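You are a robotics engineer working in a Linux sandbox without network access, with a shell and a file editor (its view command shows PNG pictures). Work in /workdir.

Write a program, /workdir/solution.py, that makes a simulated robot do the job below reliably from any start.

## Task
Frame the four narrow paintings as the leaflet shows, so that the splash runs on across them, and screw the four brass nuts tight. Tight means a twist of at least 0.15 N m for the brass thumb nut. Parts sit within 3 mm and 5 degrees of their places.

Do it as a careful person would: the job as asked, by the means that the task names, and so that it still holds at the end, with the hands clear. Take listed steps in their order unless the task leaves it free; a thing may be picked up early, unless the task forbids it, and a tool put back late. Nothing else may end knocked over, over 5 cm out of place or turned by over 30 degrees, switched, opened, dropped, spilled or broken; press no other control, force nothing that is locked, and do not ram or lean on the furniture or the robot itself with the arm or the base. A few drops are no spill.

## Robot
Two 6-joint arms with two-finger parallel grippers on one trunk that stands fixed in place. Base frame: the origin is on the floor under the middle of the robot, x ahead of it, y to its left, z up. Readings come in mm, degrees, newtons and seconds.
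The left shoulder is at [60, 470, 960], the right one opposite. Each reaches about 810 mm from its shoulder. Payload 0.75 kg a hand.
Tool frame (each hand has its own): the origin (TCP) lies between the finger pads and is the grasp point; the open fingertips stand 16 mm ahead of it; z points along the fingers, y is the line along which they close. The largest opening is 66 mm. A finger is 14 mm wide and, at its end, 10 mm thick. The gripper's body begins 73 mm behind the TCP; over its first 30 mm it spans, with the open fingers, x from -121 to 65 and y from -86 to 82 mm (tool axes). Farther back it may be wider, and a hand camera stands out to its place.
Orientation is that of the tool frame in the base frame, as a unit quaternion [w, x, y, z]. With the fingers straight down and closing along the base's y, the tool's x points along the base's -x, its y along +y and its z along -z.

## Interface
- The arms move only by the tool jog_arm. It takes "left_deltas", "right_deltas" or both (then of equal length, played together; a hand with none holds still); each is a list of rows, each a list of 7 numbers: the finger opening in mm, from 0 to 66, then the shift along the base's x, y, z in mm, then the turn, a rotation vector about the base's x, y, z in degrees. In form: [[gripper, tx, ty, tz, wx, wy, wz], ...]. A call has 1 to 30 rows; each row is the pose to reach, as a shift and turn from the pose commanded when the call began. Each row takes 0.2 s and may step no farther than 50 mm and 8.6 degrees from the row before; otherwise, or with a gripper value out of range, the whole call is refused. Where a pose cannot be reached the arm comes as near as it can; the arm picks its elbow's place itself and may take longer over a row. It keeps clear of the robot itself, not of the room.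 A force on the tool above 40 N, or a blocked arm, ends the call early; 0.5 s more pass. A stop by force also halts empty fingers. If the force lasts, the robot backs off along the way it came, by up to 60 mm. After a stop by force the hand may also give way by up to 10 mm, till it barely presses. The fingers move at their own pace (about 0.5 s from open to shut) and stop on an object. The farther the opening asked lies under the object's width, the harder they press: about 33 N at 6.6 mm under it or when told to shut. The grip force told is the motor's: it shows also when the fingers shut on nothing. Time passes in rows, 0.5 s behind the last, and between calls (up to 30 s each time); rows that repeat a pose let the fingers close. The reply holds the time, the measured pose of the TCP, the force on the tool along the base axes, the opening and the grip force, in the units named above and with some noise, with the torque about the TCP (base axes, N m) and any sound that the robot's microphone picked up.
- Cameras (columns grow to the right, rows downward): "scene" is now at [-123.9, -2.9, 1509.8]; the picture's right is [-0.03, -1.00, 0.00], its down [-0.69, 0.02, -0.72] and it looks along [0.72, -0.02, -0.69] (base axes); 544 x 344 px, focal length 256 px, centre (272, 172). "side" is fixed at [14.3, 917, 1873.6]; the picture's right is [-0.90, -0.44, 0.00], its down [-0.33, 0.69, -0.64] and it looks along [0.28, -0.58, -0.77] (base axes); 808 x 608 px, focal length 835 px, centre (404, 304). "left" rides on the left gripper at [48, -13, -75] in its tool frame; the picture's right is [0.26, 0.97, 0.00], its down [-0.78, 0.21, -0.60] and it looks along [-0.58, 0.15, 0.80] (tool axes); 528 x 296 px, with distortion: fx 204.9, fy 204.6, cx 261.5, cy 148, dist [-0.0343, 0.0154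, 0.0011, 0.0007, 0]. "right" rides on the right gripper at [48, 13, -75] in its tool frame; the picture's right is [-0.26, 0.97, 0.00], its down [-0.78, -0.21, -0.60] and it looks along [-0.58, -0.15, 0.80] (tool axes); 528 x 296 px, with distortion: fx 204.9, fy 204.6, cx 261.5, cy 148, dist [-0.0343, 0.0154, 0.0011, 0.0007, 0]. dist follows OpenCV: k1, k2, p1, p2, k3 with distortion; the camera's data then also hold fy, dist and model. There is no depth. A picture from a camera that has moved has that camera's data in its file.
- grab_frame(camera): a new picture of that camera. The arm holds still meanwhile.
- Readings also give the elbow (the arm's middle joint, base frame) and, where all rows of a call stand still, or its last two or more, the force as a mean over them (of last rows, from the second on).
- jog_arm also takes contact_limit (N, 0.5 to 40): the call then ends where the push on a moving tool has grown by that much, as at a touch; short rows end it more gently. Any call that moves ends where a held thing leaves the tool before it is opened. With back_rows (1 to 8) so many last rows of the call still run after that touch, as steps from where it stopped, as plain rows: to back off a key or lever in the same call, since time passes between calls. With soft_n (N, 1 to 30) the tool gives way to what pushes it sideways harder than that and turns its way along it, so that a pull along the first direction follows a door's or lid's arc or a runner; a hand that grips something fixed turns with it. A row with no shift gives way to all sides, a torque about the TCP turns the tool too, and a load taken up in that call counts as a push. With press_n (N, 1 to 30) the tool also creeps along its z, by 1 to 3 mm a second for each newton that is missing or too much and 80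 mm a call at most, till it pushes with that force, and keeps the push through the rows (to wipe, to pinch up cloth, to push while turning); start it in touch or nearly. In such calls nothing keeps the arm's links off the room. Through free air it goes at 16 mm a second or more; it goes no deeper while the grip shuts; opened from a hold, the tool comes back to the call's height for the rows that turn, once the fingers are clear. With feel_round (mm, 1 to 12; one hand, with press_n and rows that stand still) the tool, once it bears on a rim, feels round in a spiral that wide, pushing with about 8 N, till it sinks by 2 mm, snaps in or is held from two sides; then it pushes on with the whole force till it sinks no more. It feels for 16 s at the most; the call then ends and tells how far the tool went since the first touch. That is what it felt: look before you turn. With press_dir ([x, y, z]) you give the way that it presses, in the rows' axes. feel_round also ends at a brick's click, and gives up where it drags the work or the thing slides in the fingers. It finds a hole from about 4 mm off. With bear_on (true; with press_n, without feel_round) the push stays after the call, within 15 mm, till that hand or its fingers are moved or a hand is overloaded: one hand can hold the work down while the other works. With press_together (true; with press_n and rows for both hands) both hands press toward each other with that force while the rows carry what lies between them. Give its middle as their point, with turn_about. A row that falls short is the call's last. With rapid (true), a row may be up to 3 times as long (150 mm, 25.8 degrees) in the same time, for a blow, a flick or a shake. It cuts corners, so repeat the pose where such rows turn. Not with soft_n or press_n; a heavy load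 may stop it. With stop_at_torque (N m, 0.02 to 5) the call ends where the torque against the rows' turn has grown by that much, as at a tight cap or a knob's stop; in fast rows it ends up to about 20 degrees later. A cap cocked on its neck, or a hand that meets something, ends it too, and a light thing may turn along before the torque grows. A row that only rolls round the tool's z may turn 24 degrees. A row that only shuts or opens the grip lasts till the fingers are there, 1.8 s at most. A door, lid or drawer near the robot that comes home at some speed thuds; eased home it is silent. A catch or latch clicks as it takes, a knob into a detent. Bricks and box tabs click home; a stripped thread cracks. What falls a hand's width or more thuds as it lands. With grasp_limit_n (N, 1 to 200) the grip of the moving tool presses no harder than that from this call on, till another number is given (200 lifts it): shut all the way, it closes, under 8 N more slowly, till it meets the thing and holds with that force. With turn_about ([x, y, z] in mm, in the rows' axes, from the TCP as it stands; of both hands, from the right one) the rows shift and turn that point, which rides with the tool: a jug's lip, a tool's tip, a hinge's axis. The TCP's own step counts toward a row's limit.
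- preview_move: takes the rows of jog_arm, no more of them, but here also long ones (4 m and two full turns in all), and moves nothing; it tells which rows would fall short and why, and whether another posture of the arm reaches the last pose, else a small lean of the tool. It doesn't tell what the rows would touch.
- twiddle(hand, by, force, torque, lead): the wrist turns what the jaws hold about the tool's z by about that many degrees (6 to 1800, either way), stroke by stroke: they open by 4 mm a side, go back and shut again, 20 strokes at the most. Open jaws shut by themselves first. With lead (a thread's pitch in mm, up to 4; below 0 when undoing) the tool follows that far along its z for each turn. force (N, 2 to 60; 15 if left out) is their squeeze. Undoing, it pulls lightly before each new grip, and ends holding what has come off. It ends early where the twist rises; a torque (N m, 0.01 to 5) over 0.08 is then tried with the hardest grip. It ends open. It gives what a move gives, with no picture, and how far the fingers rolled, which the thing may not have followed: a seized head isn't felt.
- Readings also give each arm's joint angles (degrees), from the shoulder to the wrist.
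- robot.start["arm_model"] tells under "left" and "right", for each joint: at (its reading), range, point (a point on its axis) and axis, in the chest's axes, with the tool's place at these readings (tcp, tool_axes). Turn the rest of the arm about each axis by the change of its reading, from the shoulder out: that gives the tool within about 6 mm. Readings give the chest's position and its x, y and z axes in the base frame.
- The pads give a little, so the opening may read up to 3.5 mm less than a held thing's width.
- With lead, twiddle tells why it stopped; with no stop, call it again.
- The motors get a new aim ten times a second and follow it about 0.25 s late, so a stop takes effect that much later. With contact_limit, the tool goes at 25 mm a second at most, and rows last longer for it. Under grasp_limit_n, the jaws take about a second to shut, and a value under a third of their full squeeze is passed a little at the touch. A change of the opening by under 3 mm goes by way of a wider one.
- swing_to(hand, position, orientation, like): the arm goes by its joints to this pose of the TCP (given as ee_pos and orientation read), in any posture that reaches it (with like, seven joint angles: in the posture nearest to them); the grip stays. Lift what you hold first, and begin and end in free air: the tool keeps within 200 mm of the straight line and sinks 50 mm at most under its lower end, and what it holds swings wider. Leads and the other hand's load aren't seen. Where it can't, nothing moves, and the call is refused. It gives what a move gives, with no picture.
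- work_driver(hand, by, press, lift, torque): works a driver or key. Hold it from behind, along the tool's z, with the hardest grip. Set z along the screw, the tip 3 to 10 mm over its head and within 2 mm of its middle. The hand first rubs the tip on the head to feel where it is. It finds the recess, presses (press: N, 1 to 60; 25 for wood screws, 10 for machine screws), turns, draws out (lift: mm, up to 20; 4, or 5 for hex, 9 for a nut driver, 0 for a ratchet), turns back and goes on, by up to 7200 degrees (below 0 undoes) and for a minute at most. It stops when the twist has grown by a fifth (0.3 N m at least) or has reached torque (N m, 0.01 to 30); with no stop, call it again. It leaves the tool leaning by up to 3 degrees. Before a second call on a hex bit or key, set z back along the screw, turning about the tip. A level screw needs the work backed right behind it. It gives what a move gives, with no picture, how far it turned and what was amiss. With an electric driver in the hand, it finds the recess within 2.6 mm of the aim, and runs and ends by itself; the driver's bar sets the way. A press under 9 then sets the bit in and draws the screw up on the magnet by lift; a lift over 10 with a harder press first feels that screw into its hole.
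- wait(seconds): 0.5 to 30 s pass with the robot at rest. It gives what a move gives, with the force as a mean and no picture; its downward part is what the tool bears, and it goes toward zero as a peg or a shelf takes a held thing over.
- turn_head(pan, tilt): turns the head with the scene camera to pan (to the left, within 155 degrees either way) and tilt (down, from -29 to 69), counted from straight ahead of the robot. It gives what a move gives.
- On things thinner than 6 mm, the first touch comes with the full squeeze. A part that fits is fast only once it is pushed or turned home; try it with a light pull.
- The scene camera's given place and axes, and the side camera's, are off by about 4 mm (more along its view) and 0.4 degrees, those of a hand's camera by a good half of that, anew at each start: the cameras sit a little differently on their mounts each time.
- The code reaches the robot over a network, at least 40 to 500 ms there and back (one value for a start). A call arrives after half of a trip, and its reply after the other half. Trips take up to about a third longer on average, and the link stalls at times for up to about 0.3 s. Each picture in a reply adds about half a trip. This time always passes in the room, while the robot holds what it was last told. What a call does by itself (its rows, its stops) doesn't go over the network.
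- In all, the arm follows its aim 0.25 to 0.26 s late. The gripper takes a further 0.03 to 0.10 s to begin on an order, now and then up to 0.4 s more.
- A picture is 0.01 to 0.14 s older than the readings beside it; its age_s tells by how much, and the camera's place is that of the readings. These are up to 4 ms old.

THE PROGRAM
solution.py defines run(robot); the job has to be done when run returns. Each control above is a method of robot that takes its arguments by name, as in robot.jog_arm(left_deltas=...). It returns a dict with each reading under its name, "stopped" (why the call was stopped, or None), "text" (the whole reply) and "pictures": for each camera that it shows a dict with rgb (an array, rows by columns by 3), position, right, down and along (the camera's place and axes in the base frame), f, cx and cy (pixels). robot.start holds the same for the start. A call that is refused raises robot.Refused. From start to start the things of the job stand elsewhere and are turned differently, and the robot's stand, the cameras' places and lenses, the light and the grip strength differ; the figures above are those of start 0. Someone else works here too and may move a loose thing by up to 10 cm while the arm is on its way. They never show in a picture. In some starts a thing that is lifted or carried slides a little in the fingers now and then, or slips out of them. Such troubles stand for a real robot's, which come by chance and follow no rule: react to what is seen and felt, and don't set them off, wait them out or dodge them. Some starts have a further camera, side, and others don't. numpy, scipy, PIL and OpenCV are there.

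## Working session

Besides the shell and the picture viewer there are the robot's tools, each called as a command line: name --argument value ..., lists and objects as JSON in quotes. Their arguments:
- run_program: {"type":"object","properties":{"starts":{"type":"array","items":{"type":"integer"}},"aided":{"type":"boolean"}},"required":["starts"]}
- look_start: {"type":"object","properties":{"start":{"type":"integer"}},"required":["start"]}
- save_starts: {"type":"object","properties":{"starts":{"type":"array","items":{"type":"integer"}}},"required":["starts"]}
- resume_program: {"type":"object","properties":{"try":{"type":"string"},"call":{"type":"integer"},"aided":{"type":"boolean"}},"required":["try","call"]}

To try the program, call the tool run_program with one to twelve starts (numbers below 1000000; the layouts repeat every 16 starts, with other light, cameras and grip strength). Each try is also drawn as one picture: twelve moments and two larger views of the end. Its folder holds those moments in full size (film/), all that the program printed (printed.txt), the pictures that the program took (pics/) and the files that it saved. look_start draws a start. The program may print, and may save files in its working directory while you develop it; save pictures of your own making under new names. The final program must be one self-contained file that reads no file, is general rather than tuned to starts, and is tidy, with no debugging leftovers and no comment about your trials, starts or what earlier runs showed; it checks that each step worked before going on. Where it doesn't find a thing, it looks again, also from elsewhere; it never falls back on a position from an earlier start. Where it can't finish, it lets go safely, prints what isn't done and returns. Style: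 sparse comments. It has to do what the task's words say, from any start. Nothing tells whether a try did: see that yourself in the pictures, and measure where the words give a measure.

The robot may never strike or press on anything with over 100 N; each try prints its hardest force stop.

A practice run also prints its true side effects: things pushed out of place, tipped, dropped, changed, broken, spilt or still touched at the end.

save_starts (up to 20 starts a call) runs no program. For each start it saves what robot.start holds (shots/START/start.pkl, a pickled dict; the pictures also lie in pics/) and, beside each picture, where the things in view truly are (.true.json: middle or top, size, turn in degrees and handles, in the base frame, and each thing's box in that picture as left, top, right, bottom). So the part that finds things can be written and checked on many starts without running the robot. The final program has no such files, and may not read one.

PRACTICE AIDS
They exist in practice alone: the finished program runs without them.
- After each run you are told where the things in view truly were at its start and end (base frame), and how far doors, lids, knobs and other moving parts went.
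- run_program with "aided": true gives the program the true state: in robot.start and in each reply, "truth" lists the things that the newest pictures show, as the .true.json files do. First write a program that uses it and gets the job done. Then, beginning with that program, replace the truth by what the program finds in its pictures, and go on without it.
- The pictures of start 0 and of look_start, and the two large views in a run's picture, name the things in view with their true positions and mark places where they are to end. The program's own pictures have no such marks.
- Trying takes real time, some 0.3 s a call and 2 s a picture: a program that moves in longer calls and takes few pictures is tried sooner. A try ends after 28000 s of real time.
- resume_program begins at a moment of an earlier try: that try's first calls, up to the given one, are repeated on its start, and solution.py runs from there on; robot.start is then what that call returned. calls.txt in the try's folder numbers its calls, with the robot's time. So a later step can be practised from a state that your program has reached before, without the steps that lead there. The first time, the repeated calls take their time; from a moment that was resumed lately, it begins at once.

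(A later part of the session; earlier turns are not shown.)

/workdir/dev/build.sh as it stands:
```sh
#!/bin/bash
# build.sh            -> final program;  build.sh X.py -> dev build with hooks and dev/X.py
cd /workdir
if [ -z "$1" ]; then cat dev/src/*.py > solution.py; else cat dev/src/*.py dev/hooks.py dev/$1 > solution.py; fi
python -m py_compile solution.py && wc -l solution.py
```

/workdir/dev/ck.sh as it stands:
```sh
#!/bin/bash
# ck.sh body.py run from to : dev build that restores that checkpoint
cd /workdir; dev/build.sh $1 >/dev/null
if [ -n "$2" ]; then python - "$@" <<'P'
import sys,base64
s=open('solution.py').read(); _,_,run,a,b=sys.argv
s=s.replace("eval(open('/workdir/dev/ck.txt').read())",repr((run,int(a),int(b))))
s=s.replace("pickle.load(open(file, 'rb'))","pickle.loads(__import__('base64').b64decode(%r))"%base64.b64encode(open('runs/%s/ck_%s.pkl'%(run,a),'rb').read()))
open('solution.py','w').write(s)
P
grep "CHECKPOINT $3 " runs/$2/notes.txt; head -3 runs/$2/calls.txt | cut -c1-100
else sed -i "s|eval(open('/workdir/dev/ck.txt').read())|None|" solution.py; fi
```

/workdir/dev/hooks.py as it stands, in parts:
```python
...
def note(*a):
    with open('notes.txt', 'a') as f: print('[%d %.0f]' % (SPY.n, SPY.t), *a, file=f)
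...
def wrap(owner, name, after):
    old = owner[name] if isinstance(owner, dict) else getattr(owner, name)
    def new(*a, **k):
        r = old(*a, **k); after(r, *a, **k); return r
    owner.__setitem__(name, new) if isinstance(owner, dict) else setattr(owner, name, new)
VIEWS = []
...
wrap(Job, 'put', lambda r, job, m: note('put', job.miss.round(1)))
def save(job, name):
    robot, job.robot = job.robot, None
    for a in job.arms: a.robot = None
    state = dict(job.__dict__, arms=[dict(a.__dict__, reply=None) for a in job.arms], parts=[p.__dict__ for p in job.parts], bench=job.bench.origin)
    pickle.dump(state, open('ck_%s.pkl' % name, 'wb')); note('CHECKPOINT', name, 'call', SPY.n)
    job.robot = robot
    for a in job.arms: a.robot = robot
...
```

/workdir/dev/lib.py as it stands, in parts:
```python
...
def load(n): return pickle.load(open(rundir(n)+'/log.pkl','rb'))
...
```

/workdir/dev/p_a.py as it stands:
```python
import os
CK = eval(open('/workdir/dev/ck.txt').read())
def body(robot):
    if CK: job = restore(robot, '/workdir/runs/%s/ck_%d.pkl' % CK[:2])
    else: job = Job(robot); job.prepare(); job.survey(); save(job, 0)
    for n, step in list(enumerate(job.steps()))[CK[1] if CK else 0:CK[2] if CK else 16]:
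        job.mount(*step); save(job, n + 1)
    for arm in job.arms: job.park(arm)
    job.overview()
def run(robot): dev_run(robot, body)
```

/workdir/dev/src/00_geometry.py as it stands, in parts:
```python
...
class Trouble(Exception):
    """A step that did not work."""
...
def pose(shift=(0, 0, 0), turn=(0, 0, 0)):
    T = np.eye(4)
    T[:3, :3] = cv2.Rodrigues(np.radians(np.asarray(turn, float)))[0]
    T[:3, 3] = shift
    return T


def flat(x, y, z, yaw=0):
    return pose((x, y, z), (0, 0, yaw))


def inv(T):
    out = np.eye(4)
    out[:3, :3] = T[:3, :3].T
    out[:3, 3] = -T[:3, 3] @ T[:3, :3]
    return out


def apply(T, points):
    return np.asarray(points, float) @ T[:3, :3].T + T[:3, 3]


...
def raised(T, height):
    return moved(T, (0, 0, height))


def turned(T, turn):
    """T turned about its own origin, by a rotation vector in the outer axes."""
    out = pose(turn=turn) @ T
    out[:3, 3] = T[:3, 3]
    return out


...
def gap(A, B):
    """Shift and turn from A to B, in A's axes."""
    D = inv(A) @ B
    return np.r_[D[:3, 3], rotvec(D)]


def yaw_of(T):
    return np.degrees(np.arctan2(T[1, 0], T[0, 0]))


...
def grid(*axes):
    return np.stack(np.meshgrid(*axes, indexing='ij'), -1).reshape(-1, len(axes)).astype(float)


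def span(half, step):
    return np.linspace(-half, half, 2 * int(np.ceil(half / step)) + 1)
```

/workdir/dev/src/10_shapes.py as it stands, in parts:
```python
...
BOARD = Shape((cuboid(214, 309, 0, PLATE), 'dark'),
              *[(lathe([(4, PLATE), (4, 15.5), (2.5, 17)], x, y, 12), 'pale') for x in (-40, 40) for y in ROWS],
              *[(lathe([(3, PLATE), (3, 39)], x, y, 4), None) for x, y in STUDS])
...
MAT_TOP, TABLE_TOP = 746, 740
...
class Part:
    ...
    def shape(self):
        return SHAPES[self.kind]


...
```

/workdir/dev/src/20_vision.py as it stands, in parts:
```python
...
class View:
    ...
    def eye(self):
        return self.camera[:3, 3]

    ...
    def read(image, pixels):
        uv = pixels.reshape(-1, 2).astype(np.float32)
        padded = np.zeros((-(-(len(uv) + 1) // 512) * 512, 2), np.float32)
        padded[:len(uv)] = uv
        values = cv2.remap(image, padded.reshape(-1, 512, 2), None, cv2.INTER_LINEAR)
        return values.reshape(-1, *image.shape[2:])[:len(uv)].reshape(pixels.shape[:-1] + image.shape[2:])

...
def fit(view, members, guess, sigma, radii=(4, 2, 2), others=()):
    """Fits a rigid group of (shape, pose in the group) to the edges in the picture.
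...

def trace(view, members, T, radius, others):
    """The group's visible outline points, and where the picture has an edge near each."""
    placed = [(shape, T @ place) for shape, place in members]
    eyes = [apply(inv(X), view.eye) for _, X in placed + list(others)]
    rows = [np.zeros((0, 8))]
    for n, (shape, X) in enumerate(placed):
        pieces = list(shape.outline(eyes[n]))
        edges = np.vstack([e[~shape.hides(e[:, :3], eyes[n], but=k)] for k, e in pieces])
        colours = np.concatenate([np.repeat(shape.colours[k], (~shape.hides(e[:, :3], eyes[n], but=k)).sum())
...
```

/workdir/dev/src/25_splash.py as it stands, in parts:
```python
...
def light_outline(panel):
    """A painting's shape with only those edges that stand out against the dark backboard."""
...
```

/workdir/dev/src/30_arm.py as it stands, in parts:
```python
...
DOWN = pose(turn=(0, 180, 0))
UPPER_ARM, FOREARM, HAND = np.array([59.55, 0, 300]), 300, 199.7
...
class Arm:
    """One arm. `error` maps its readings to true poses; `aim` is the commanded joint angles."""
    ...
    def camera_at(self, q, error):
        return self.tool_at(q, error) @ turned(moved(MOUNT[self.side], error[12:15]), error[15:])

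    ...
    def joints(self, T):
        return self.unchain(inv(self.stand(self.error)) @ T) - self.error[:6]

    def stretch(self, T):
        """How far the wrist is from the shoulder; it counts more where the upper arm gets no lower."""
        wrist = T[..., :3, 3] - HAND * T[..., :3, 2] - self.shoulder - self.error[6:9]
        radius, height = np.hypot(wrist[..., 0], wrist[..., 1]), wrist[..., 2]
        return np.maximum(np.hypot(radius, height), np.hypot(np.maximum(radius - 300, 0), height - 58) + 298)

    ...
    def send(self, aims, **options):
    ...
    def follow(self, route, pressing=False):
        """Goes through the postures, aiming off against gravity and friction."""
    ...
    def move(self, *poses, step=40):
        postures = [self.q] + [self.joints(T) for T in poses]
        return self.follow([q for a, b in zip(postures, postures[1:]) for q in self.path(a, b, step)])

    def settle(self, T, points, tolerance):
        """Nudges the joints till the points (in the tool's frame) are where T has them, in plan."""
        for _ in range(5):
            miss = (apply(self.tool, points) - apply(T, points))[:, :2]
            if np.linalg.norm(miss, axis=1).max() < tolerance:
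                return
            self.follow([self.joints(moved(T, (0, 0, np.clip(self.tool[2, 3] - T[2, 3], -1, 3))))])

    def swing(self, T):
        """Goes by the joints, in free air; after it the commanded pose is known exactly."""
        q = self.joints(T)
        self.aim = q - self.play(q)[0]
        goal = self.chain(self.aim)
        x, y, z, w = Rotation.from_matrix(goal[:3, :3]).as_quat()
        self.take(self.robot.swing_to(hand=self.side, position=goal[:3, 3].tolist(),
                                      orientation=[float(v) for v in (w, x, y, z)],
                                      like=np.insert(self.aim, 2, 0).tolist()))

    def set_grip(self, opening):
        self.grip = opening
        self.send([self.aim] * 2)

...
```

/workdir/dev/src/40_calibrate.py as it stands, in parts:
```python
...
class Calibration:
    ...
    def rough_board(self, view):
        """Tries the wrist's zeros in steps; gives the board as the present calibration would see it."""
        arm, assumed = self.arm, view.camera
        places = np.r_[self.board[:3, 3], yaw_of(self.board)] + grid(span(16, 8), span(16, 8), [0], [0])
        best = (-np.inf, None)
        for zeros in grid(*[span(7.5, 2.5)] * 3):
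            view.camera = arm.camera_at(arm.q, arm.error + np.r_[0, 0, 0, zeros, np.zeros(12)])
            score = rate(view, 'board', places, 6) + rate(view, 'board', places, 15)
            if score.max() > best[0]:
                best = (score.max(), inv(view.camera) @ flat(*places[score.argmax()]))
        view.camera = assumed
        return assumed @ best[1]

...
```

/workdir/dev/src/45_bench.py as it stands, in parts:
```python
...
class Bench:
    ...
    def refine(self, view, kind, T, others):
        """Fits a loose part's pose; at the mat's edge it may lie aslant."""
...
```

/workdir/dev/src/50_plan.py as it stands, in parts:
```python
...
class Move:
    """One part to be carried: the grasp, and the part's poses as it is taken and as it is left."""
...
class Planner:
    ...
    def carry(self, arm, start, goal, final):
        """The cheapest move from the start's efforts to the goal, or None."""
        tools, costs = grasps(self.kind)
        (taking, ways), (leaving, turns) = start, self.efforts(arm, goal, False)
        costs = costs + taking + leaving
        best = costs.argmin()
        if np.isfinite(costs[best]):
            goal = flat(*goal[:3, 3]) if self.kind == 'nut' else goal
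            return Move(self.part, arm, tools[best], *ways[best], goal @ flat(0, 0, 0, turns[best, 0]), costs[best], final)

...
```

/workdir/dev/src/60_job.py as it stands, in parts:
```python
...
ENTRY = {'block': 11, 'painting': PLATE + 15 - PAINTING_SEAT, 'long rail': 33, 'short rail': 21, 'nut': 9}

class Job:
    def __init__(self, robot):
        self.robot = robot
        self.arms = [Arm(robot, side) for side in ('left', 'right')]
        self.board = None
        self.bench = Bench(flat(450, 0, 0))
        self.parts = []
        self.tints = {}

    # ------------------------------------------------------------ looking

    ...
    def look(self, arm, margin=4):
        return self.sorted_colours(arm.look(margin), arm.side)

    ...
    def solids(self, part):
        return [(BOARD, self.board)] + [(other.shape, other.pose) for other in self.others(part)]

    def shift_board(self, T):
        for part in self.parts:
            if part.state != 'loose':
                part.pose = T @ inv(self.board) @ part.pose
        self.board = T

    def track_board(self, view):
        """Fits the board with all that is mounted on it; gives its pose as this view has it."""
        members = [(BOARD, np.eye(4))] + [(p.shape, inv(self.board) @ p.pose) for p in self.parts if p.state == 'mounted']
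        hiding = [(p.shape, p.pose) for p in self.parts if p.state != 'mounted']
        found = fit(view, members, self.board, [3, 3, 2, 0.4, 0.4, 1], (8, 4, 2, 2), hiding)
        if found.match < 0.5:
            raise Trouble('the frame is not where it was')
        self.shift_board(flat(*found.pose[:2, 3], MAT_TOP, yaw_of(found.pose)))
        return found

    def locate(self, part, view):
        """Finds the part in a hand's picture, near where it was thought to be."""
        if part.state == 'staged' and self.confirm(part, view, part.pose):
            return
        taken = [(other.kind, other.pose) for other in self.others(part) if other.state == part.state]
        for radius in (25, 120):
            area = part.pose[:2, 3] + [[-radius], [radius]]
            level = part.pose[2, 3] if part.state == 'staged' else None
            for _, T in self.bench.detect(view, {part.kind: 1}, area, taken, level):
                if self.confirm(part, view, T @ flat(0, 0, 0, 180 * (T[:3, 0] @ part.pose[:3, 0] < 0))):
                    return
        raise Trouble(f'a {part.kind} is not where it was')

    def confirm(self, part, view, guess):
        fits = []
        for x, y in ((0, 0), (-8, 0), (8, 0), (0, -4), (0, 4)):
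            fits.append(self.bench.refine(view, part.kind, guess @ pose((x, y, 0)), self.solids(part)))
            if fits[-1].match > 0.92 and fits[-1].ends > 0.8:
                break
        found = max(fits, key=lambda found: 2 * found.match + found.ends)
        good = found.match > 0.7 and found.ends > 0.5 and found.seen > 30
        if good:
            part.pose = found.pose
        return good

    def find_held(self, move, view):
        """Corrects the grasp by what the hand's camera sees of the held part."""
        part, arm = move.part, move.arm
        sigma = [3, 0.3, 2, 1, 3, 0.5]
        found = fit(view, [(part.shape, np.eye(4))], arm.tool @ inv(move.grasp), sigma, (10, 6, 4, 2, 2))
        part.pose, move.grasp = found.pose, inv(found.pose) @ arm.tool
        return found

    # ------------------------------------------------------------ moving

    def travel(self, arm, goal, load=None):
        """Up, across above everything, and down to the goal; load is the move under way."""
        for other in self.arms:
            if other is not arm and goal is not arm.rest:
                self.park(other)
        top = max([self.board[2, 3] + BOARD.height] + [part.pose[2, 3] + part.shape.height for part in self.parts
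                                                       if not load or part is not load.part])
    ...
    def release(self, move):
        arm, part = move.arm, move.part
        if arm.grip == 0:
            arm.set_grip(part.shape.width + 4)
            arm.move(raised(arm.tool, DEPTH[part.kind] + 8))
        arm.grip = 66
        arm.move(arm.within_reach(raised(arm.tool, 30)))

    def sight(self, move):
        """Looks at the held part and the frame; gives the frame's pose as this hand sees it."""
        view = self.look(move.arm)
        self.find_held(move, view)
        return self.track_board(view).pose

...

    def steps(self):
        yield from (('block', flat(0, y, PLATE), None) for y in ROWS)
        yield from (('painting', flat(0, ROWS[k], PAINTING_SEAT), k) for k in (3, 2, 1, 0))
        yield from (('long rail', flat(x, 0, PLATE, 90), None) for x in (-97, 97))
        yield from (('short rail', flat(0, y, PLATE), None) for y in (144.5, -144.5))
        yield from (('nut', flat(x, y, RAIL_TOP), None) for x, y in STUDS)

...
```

```bash
cd /workdir && cp -r dev/src dev/src_016 && python - <<'P'
s=open('dev/src/60_job.py').read()
def between(s,a,b,new):
    i=s.index(a); j=s.index(b,i) if b else len(s)
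    return s[:i]+new+s[j:]
s=between(s,"    def track_board(","    def locate(",'''    def track_board(self, view, doubt=1):
        """Fits the board with all that is mounted on it; gives its pose as this view has it."""
        members = [(BOARD, np.eye(4))] + [(light_outline(p.panel) if p.kind == 'painting' else p.shape,
                                           inv(self.board) @ p.pose) for p in self.parts if p.state == 'mounted']
        hiding = [(p.shape, p.pose) for p in self.parts if p.state != 'mounted']
        sigma = [2 * doubt, 2 * doubt, 1, 0.25, 0.25, 0.6 * doubt]
        guesses = sorted(grid(span(6, 6), span(6, 6), span(2, 2)), key=np.linalg.norm)[:1 if doubt < 1 else None]
        found = best(fit(view, members, self.board @ flat(x, y, 0, yaw), sigma, (6, 4, 2, 2), hiding)
                     for x, y, yaw in guesses)
        if found.match < 0.6:
            raise Trouble('the frame is not where it was')
        self.shift_board(flat(*found.pose[:2, 3], MAT_TOP, yaw_of(found.pose)))
        return found.pose

''')
s=between(s,"    def confirm(","    # ------------------------------------------------------------ moving",'''    def confirm(self, part, view, guess):
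        found = best(self.bench.refine(view, part.kind, guess @ pose((x, y, 0)), self.solids(part))
                     for x, y in ((0, 0), (-8, 0), (8, 0), (0, -4), (0, 4)))
        good = found.match > 0.7 and found.ends > 0.5 and found.seen > 30
        if good:
            part.pose = found.pose
        return good

    def find_held(self, move, view):
        """Corrects the grasp by what the hand's camera sees of the held part."""
        part, arm = move.part, move.arm
        pinch = pose(apply(move.grasp, (3.6, 0, 10)))
        guess, sigma = arm.tool @ inv(move.grasp) @ pinch, [3, 0.3, 2, 1, 3, 0.5]
        if part.kind == 'nut':
            along = flat(0, 0, 0, yaw_of(move.grasp @ DOWN))
            pinch, guess = pinch @ along, guess @ along
        found = best(fit(view, [(part.shape, inv(pinch))], guess @ pose((x, 0, z), (0, pitch, 0)), sigma, (10, 6, 4, 2, 2))
                     for x, z, pitch in ((0, 0, 0), (-7, 0, 0), (7, 0, 0), (0, -5, 0), (0, 0, 4), (0, 0, -4)))
        part.pose = found.pose @ inv(pinch)
        move.grasp = inv(part.pose) @ arm.tool
        return found

''')
s=between(s,"    def sight(","    def steps(",'''    def sight(self, move, doubt):
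        """Looks at the held part and the frame; gives the frame's pose as this hand sees it."""
        view = self.look(move.arm)
        self.find_held(move, view)
        return self.track_board(view, doubt)

    def put(self, move):
        """Sets the held part on its seat or stage, and lets go."""
        arm, part = move.arm, move.part
        seat = inv(self.board) @ move.goal
        entry = ENTRY[part.kind] if move.final else 0
        self.travel(arm, raised(move.goal, entry + 30) @ move.grasp, move)
        goal = self.sight(move, 1) @ seat
        arm.move(raised(goal, entry + 4) @ move.grasp)
        if move.final:
            self.insert(move, self.sight(move, 0.4) @ seat)
        else:
            arm.move(raised(goal, -2) @ move.grasp, step=8)
        self.release(move)
        part.pose, part.state = self.board @ seat, 'staged'
        self.travel(arm, Move(part, arm, move.grasp, 0, 0, None, 0).lookout if part.kind != 'nut' else raised(arm.tool, 40))
        view = self.look(arm)
        board = self.track_board(view)
        found = fit(view, [(part.shape, np.eye(4))], board @ seat, [3, 3, 4, 2, 3, 2 * (part.kind != 'nut') + 0.01], (8, 4, 2, 2), self.solids(part))
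        self.miss = gap(board @ seat, found.pose)
        if move.final:
            part.state = 'mounted'
            if part.kind == 'nut':
                self.screw(part)

    def insert(self, move, goal):
        """Lowers the held part step by step; where it sticks, the wrist feels about."""
        arm, part, entry = move.arm, move.part, ENTRY[move.part.kind]
        at = lambda height: raised(goal, height) @ move.grasp
        ends = np.array([[-0.45], [0.45]]) * (part.shape.length, 0, 0)
        arm.settle(at(entry + 3), apply(inv(move.grasp), ends), 0.8)
        note('settled', gap(goal, arm.tool @ inv(move.grasp)).round(1))
        height, stuck = entry + 3, 0
        while height > HOME[part.kind]:
            if stuck > 3:
                raise Trouble(f'a {part.kind} does not go in')
            if stuck:
                arm.feel(at(height - 6), stuck, (stuck + 1) / max(part.shape.length, 150))
            else:
                arm.move(at(max(height - 11, HOME[part.kind] - 5)), step=4)
            self.find_held(move, self.look(arm))
            before, height = height, apply(inv(goal) @ part.pose, ends * (part.kind != 'nut'))[:, 2].max()
            note('w' if stuck else 'd', gap(goal, part.pose).round(1), 'h%.1f' % height)
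            stuck = stuck + 1 if height > before - (3 if stuck else 7) else 0

    def screw(self, nut):
        tool = flat(*nut.pose[:3, 3]) @ flat(0, 0, 5 + 15.7) @ DOWN
        arm = min(self.arms, key=lambda arm: arm.stretch(tool))
        arm.grip = 40
        tool = tool @ flat(0, 0, 0, arm.sign * (arm.joints(tool)[5] - 150 * arm.sign))
        self.travel(arm, raised(tool, 45))
        view = self.look(arm)
        tool[:3, 3] += (self.track_board(view) @ inv(self.board) @ nut.pose)[:3, 3] - tool[:3, 3] + (0, 0, 5 + 15.7)
        arm.move(raised(tool, 20), tool)
        arm.settle(tool, np.zeros((1, 3)), 0.6)
        for stroke in range(9):
            arm.set_grip(0, grasp_limit_n=15)
            free = arm.roll(-150 * arm.sign, 20, stop_at_torque=0.1)
            if not free:
                arm.set_grip(0, grasp_limit_n=200)
                arm.roll(arm.q[5] - 40 * arm.sign, 2, stop_at_torque=0.25)
            arm.set_grip(28, grasp_limit_n=200)
            if not free:
                break
            arm.roll(150 * arm.sign, 22)
        arm.move(raised(arm.tool, 40))
        arm.swing(arm.tool)
        self.track_board(self.look(arm))

''')
s=s.replace("""

class Job:""","""
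HOME = {'block': 2.5, 'painting': 3, 'long rail': 3, 'short rail': 3, 'nut': 6}


class Job:""")
open('dev/src/60_job.py','w').write(s)

s=open('dev/src/20_vision.py').read()
s=s.replace('''def trace(view''','''def best(fits):
    """The best of the fits; a very good one ends the search."""
    tried = []
    for found in fits:
        tried.append(found)
        if found.match > 0.88 and found.ends > 0.75:
            break
    return max(tried, key=lambda found: 2 * found.match + found.ends)


def trace(view''')
open('dev/src/20_vision.py','w').write(s)
s=open('dev/src/30_arm.py').read()
s=s.replace('''    def swing(self, T):''','''    def feel(self, T, radius, sweep):
        """Bears toward T, yawing to and fro (radians) and then circling; only the light wrist joints move."""
        wrist, turns = T @ pose((0, 0, -HAND)), np.arange(1, 15) * 2 * np.pi / 7
        leans = [(0, 0, sweep * np.sin(t)) for t in turns] + [radius / HAND * np.array([np.cos(t), np.sin(t), 0]) for t in turns]
        self.follow([self.joints(turned(wrist, np.degrees(lean)) @ pose((0, 0, HAND))) for lean in leans + [(0, 0, 0)]], True)

    def roll(self, angle, step, **options):
        """Turns the last joint alone."""
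        angles = np.linspace(self.aim[5], angle, int(np.ceil(abs(angle - self.aim[5]) / step)) + 1)
        return self.send([np.r_[self.aim[:5], a] for a in angles[1:]], **options)

    def swing(self, T):''')
s=s.replace('''    def set_grip(self, opening):
        self.grip = opening
        self.send([self.aim] * 2)''','''    def set_grip(self, opening, **options):
        self.grip = opening
        self.send([self.aim] * 2, **options)''')
open('dev/src/30_arm.py','w').write(s)
s=open('dev/src/50_plan.py').read()
s=s.replace("costs = costs + taking + leaving","costs = costs * (3 if self.kind == 'nut' else 1) + taking + leaving")
open('dev/src/50_plan.py','w').write(s)
s=open('dev/hooks.py').read()
s=s.replace("def save(job","""def truth_line(arm):
    T = SPY.grab_frame(camera=arm.side).get('truth'); T = T['things'] if isinstance(T, dict) else T or []
    near = sorted((t for t in T if 'nut' in t['name']), key=lambda t: np.linalg.norm(np.array(t['centre']) - arm.tool[:3, 3]))[:1]
    VIEWS.append(dict(n=SPY.n, pic={k: v for k, v in SPY.pic.items() if k != 'rgb'}, camera=arm.camera_at(arm.q, arm.error), truth=SPY.truth, side=arm.side, tool=arm.tool, opening=arm.opening, q=arm.q, mat=VIEWS[-1]['mat'], tint=VIEWS[-1]['tint'], board=None, parts=[]))
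    return ' '.join('%s y%d t%d' % (np.array(t['centre']).astype(int), t['yaw'], t['tilt']) for t in near + [t for t in T if 'board' in t['name']])
def rolled_note(r, arm, angle, step, **k):
    tq = arm.reply[arm.side + '_wrist_torque']; F = arm.reply[arm.side + '_contact_force']
    note('roll', 'j6 %.0f op %.1f tq %.2f F' % (arm.q[5], arm.opening, tq[2]), np.round(F), arm.tool[:3, 3].round(1), truth_line(arm) if k else '')
wrap(Arm, 'roll', rolled_note)
def save(job""")
open('dev/hooks.py','w').write(s)
P
sed -i 's/        best = (-np.inf, None)/        top = (-np.inf, None)/; s/score.max() > best\[0\]/score.max() > top[0]/; s/                best = (score.max(), inv/                top = (score.max(), inv/; s/return assumed @ best\[1\]/return assumed @ top[1]/' dev/src/40_calibrate.py; grep -n "best" dev/src/*.py | grep -v "best(" | cut -c1-150
python - <<'P'
import pickle
s=pickle.load(open('/workdir/shots/0/start.pkl','rb'))
print([j['range'] for j in s['arm_model']['left']['joints']] if 'joints' in s['arm_model']['left'] else s['arm_model']['left'])
P
```

```text
dev/src/20_vision.py:111:        row, best = np.arange(len(line)), merit.argmax(1) + 1
dev/src/20_vision.py:112:        a, b, c = (slope[row, best + k] for k in (-1, 0, 1))
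dev/src/20_vision.py:113:        offset = steps[best + 4] + 0.25 * np.clip((c - a) / (2 * b - a - c + 1e-6), -1, 1)
dev/src/20_vision.py:114:        return offset, peak[row, best - 1] * ramp(b, 2, 10) * ramp(fall[row, best], -0.15, 0.35)
dev/src/20_vision.py:152:    """The best of the fits; a very good one ends the search."""
dev/src/45_bench.py:45:            best, turn = places[scores.argmax()], 300 / shape.length
dev/src/45_bench.py:46:            scores[np.linalg.norm(places[:, :2] - best[:2], axis=1) < max(shape.width * 0.7, 18)] = 0
dev/src/45_bench.py:47:            place, score = climb(view, kind, best, [(2.5, turn), (1.2, turn / 2)], 5 if view.eye[2] > 1200 else 3)
dev/src/50_plan.py:104:        best = costs.argmin()
dev/src/50_plan.py:105:        if np.isfinite(costs[best]):
dev/src/50_plan.py:107:            return Move(self.part, arm, tools[best], *ways[best], goal @ flat(0, 0, 0, turns[best, 0]), costs[best], final)
dev/src/60_job.py:35:        best = places[rate(view, 'board', places, 18).argmax()]
dev/src/60_job.py:36:        place, score = climb(view, 'board', best, [(6, 4), (3, 2), (1.5, 1)], 7)
{'at': [40.2, 6.16, 0.0, 80.02, 0.04, 94.58, 40.07], 'range': [[-175.0, 175.0], [-104.0, 70.0], [0.0, 0.0], [2.0, 178.0], [-175.0, 175.0], [-105.0, 126.0], [-175.0, 175.0]], 'point': [[60.0, 470.0, -48.0], [60.0, 470.0, 0.0], [60.0, 470.0, 0.0], [129.8, 411.0, 291.9], [282.2, 282.2, 305.2], [358.4, 217.8, 311.9], [357.3, 218.6, 207.2]], 'axis': [[0.0, 0.0, -1.0], [0.6455, 0.7637, 0.0], [0.0, 0.0, 0.0], [0.6455, 0.7637, 0.0], [-0.762, 0.6441, -0.0667], [0.6455, 0.7637, -0.0006], [0.0105, -0.0081, 0.9999]], 'slides': [False, False, False, False, False, False, False], 'tcp': [356.4, 219.4, 112.2], 'tool_axes': [[-1.0, 0.0015, 0.0098], [0.0016, 1.0, 0.0081], [-0.0097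, 0.0081, -0.9999]]}
```

```bash
cd /workdir && sed -i 's/found = best(/found = best_fit(/; s/^def best(fits)/def best_fit(fits)/' dev/src/*.py && python - <<'P'
s=open('dev/src/60_job.py').read()
i=s.index("        if part.kind == 'nut':\n            along"); j=s.index("        found = best_fit(fit(view, [(part.shape, inv(pinch))]")
s=s[:i]+s[j:]
open('dev/src/60_job.py','w').write(s)
P
dev/ck.sh p_a.py
```

```text
(no output)
```

run_program --starts '[1,3,0,15]' --aided true

```text
start 1: the program ran to its end; ended at 532 s after 337 calls; force stops 0; side effects: fr short1 is still touched; picture: runs/017_start1/film.png
truly, at the start (base frame, mm): frame backboard middle [403.0, -5.0, 765.0], turned -90.0 degrees; mounting block middle [313.0, -260.0, 753.0], turned -90.0 degrees; narrow painting middle [489.0, 270.0, 754.0], turned 0.0 degrees; mounting block middle [428.0, -320.0, 753.0], turned 2.0 degrees; narrow painting middle [301.0, 248.0, 754.0], turned -12.0 degrees; mounting block middle [459.0, -510.0, 751.0], turned -121.0 degrees; narrow painting middle [630.0, 299.0, 754.0], turned -152.0 degrees; mounting block middle [584.0, -256.0, 753.0], turned 119.0 degrees; narrow painting middle [406.0, 270.0, 754.0], turned 0.0 degrees; long frame rail middle [552.0, -5.0, 758.0], turned -90.0 degrees; short frame rail middle [423.0, -368.0, 758.0], turned 0.0 degrees; long frame rail middle [602.0, -5.0, 758.0], turned -90.0 degrees; short frame rail middle [423.0, -420.0, 758.0], turned 0.0 degrees; brass thumb nut middle [629.0, 415.0, 754.0], turned -162.0 degrees; brass thumb nut middle [419.0, 471.0, 748.0], turned -59.0 degrees; brass thumb nut middle [369.0, 470.0, 748.0], turned 47.0 degrees
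truly, at the end (base frame, mm): frame backboard middle [405.0, -5.0, 765.0], turned -89.0 degrees; mounting block middle [406.0, -38.0, 759.0], turned -179.0 degrees; narrow painting middle [403.0, 92.0, 763.0], turned -89.0 degrees; mounting block middle [404.0, 27.0, 759.0], turned 1.0 degrees; narrow painting middle [405.0, 27.0, 763.0], turned -89.0 degrees; mounting block middle [403.0, 92.0, 759.0], turned 1.0 degrees; narrow painting middle [406.0, -38.0, 763.0], turned -89.0 degrees; mounting block middle [407.0, -103.0, 759.0], turned -179.0 degrees; narrow painting middle [407.0, -103.0, 763.0], turned -89.0 degrees; long frame rail middle [308.0, -8.0, 764.0], turned -89.0 degrees; short frame rail middle [423.0, -368.0, 758.0], turned 0.0 degrees; long frame rail middle [503.0, -3.0, 764.0], turned -89.0 degrees; short frame rail middle [402.0, 139.0, 771.0], turned -179.0 degrees; brass thumb nut middle [629.0, 415.0, 754.0], turned -162.0 degrees; brass thumb nut middle [419.0, 471.0, 748.0], turned -59.0 degrees; brass thumb nut middle [369.0, 470.0, 748.0], turned 47.0 degrees
seat)
    ~~~~~~~~~~~^^^^^^^^^^^^^^^^^^^^^^^^^^^^^^^^^^^^
  File "solution.py", line 1239, in insert
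    raise Trouble(f'a {part.kind} does not go in')
<run_path>.Trouble: a short rail does not go in

calls 337 sim 532 real 1003

start 3: the program ran to its end; ended at 564 s after 337 calls; force stops 0; side effects: fr short1 is still touched; picture: runs/017_start3/film.png
truly, at the start (base frame, mm): frame backboard middle [403.0, -55.0, 765.0], turned -90.0 degrees; mounting block middle [313.0, -310.0, 753.0], turned -90.0 degrees; narrow painting middle [489.0, 220.0, 754.0], turned 0.0 degrees; mounting block middle [381.0, -310.0, 753.0], turned -90.0 degrees; narrow painting middle [323.0, 220.0, 754.0], turned -180.0 degrees; mounting block middle [449.0, -310.0, 753.0], turned -90.0 degrees; narrow painting middle [629.0, 216.0, 754.0], turned -106.0 degrees; mounting block middle [597.0, -308.0, 753.0], turned 67.0 degrees; narrow painting middle [410.0, 445.0, 752.0], turned -8.0 degrees; long frame rail middle [552.0, -55.0, 758.0], turned -90.0 degrees; short frame rail middle [423.0, -418.0, 758.0], turned 0.0 degrees; long frame rail middle [602.0, -55.0, 758.0], turned -90.0 degrees; short frame rail middle [364.0, -485.0, 758.0], turned -170.0 degrees; brass thumb nut middle [638.0, 350.0, 752.0], turned -55.0 degrees; brass thumb nut middle [548.0, 450.0, 748.0], turned 67.0 degrees; brass thumb nut middle [554.0, 360.0, 754.0], turned 154.0 degrees
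truly, at the end (base frame, mm): frame backboard middle [401.0, -63.0, 765.0], turned -90.0 degrees; mounting block middle [401.0, -30.0, 759.0], turned -180.0 degrees; narrow painting middle [400.0, 34.0, 763.0], turned -90.0 degrees; narrow painting middle [401.0, -31.0, 763.0], turned -90.0 degrees; mounting block middle [401.0, -160.0, 759.0], turned -180.0 degrees; narrow painting middle [401.0, -96.0, 763.0], turned -90.0 degrees; mounting block middle [400.0, 35.0, 759.0], turned 0.0 degrees; narrow painting middle [401.0, -160.0, 763.0], turned -90.0 degrees; long frame rail middle [304.0, -64.0, 764.0], turned -90.0 degrees; short frame rail middle [423.0, -418.0, 758.0], turned 0.0 degrees; long frame rail middle [498.0, -63.0, 764.0], turned -90.0 degrees; short frame rail middle [400.0, 82.0, 775.0], turned -180.0 degrees; brass thumb nut middle [638.0, 350.0, 752.0], turned -55.0 degrees; brass thumb nut middle [548.0, 450.0, 748.0], turned 67.0 degrees; brass thumb nut middle [554.0, 360.0, 754.0], turned 154.0 degrees; brass thumb nut middle [310.0, 447.0, 748.0], turned 17.0 degrees
seat)
    ~~~~~~~~~~~^^^^^^^^^^^^^^^^^^^^^^^^^^^^^^^^^^^^
  File "solution.py", line 1239, in insert
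    raise Trouble(f'a {part.kind} does not go in')
<run_path>.Trouble: a short rail does not go in

calls 337 sim 564 real 1127

start 0: the program ran to its end; ended at 1381 s after 787 calls; force stops 0; side effects: none; picture: runs/017_start0/film.png
truly, at the start (base frame, mm): frame backboard middle [403.0, 45.0, 765.0], turned -90.0 degrees; mounting block middle [295.0, -216.0, 753.0], turned -82.0 degrees; narrow painting middle [489.0, 320.0, 754.0], turned 0.0 degrees; mounting block middle [381.0, -210.0, 753.0], turned -90.0 degrees; narrow painting middle [323.0, 320.0, 754.0], turned -180.0 degrees; mounting block middle [447.0, -501.0, 747.0], turned 19.0 degrees; narrow painting middle [626.0, 417.0, 754.0], turned 103.0 degrees; mounting block middle [497.0, -229.0, 753.0], turned -126.0 degrees; narrow painting middle [406.0, 320.0, 754.0], turned 0.0 degrees; long frame rail middle [552.0, 45.0, 758.0], turned -90.0 degrees; short frame rail middle [423.0, -318.0, 758.0], turned 0.0 degrees; long frame rail middle [602.0, 45.0, 758.0], turned -90.0 degrees; short frame rail middle [423.0, -370.0, 758.0], turned 0.0 degrees; brass thumb nut middle [321.0, 426.0, 754.0], turned -93.0 degrees; brass thumb nut middle [391.0, 488.0, 754.0], turned -97.0 degrees; brass thumb nut middle [545.0, 535.0, 748.0], turned -91.0 degrees
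truly, at the end (base frame, mm): frame backboard middle [408.0, 60.0, 765.0], turned -88.0 degrees; mounting block middle [405.0, 157.0, 759.0], turned 2.0 degrees; narrow painting middle [405.0, 156.0, 763.0], turned -88.0 degrees; mounting block middle [411.0, -38.0, 759.0], turned -178.0 degrees; narrow painting middle [407.0, 91.0, 763.0], turned -88.0 degrees; mounting block middle [409.0, 27.0, 759.0], turned 2.0 degrees; narrow painting middle [409.0, 27.0, 763.0], turned -88.0 degrees; narrow painting middle [411.0, -38.0, 763.0], turned -88.0 degrees; long frame rail middle [311.0, 56.0, 764.0], turned -88.0 degrees; short frame rail middle [412.0, -85.0, 764.0], turned 2.0 degrees; long frame rail middle [505.0, 62.0, 764.0], turned -88.0 degrees; short frame rail middle [404.0, 204.0, 764.0], turned -178.0 degrees; brass thumb nut middle [509.0, -82.0, 784.0], turned 128.0 degrees; brass thumb nut middle [307.0, 201.0, 784.0], turned 138.0 degrees; brass thumb nut middle [315.0, -88.0, 784.0], turned 163.0 degrees; brass thumb nut middle [501.0, 207.0, 784.0], turned 18.0 degrees
calls 787 sim 1381 real 2823

start 15: the program ran to its end; ended at 300 s after 198 calls; force stops 0; side effects: none; picture: runs/017_start15/film.png
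truly, at the start (base frame, mm): frame backboard middle [403.0, 45.0, 765.0], turned -90.0 degrees; mounting block middle [313.0, -210.0, 753.0], turned -90.0 degrees; narrow painting middle [688.0, 364.0, 748.0], turned 7.0 degrees; mounting block middle [381.0, -210.0, 753.0], turned -90.0 degrees; narrow painting middle [323.0, 320.0, 754.0], turned -180.0 degrees; mounting block middle [582.0, -198.0, 753.0], turned -105.0 degrees; narrow painting middle [529.0, 312.0, 754.0], turned 71.0 degrees; mounting block middle [517.0, -210.0, 753.0], turned -90.0 degrees; narrow painting middle [406.0, 320.0, 754.0], turned 0.0 degrees; long frame rail middle [552.0, 45.0, 758.0], turned -90.0 degrees; short frame rail middle [423.0, -318.0, 758.0], turned 0.0 degrees; long frame rail middle [602.0, 45.0, 758.0], turned -90.0 degrees; short frame rail middle [453.0, -386.0, 758.0], turned 1.0 degrees; brass thumb nut middle [394.0, 568.0, 748.0], turned -158.0 degrees; brass thumb nut middle [442.0, 545.0, 748.0], turned -143.0 degrees; brass thumb nut middle [342.0, 537.0, 748.0], turned 172.0 degrees
truly, at the end (base frame, mm): frame backboard middle [403.0, 43.0, 765.0], turned -90.0 degrees; mounting block middle [404.0, 141.0, 759.0], turned 0.0 degrees; narrow painting middle [688.0, 364.0, 748.0], turned 7.0 degrees; mounting block middle [402.0, -54.0, 759.0], turned 179.0 degrees; narrow painting middle [404.0, 75.0, 763.0], turned -90.0 degrees; mounting block middle [403.0, 75.0, 759.0], turned 180.0 degrees; narrow painting middle [403.0, 10.0, 763.0], turned -90.0 degrees; mounting block middle [403.0, 11.0, 759.0], turned 180.0 degrees; narrow painting middle [403.0, -55.0, 763.0], turned -91.0 degrees; long frame rail middle [552.0, 45.0, 758.0],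 turned -90.0 degrees; short frame rail middle [423.0, -318.0, 758.0], turned 0.0 degrees; long frame rail middle [602.0, 45.0, 758.0], turned -90.0 degrees; short frame rail middle [453.0, -386.0, 758.0], turned 1.0 degrees; brass thumb nut middle [394.0, 568.0, 748.0], turned -158.0 degrees; brass thumb nut middle [442.0, 545.0, 748.0], turned -143.0 degrees; brass thumb nut middle [342.0, 537.0, 748.0], turned 172.0 degrees
n new
    r = old(*a, **k); after(r, *a, **k); return r
  File "solution.py", line 1162, in plan
    raise Trouble(f'no {parts[0].kind} can be reached')
<run_path>.Trouble: no painting can be reached

calls 198 sim 300 real 524
```

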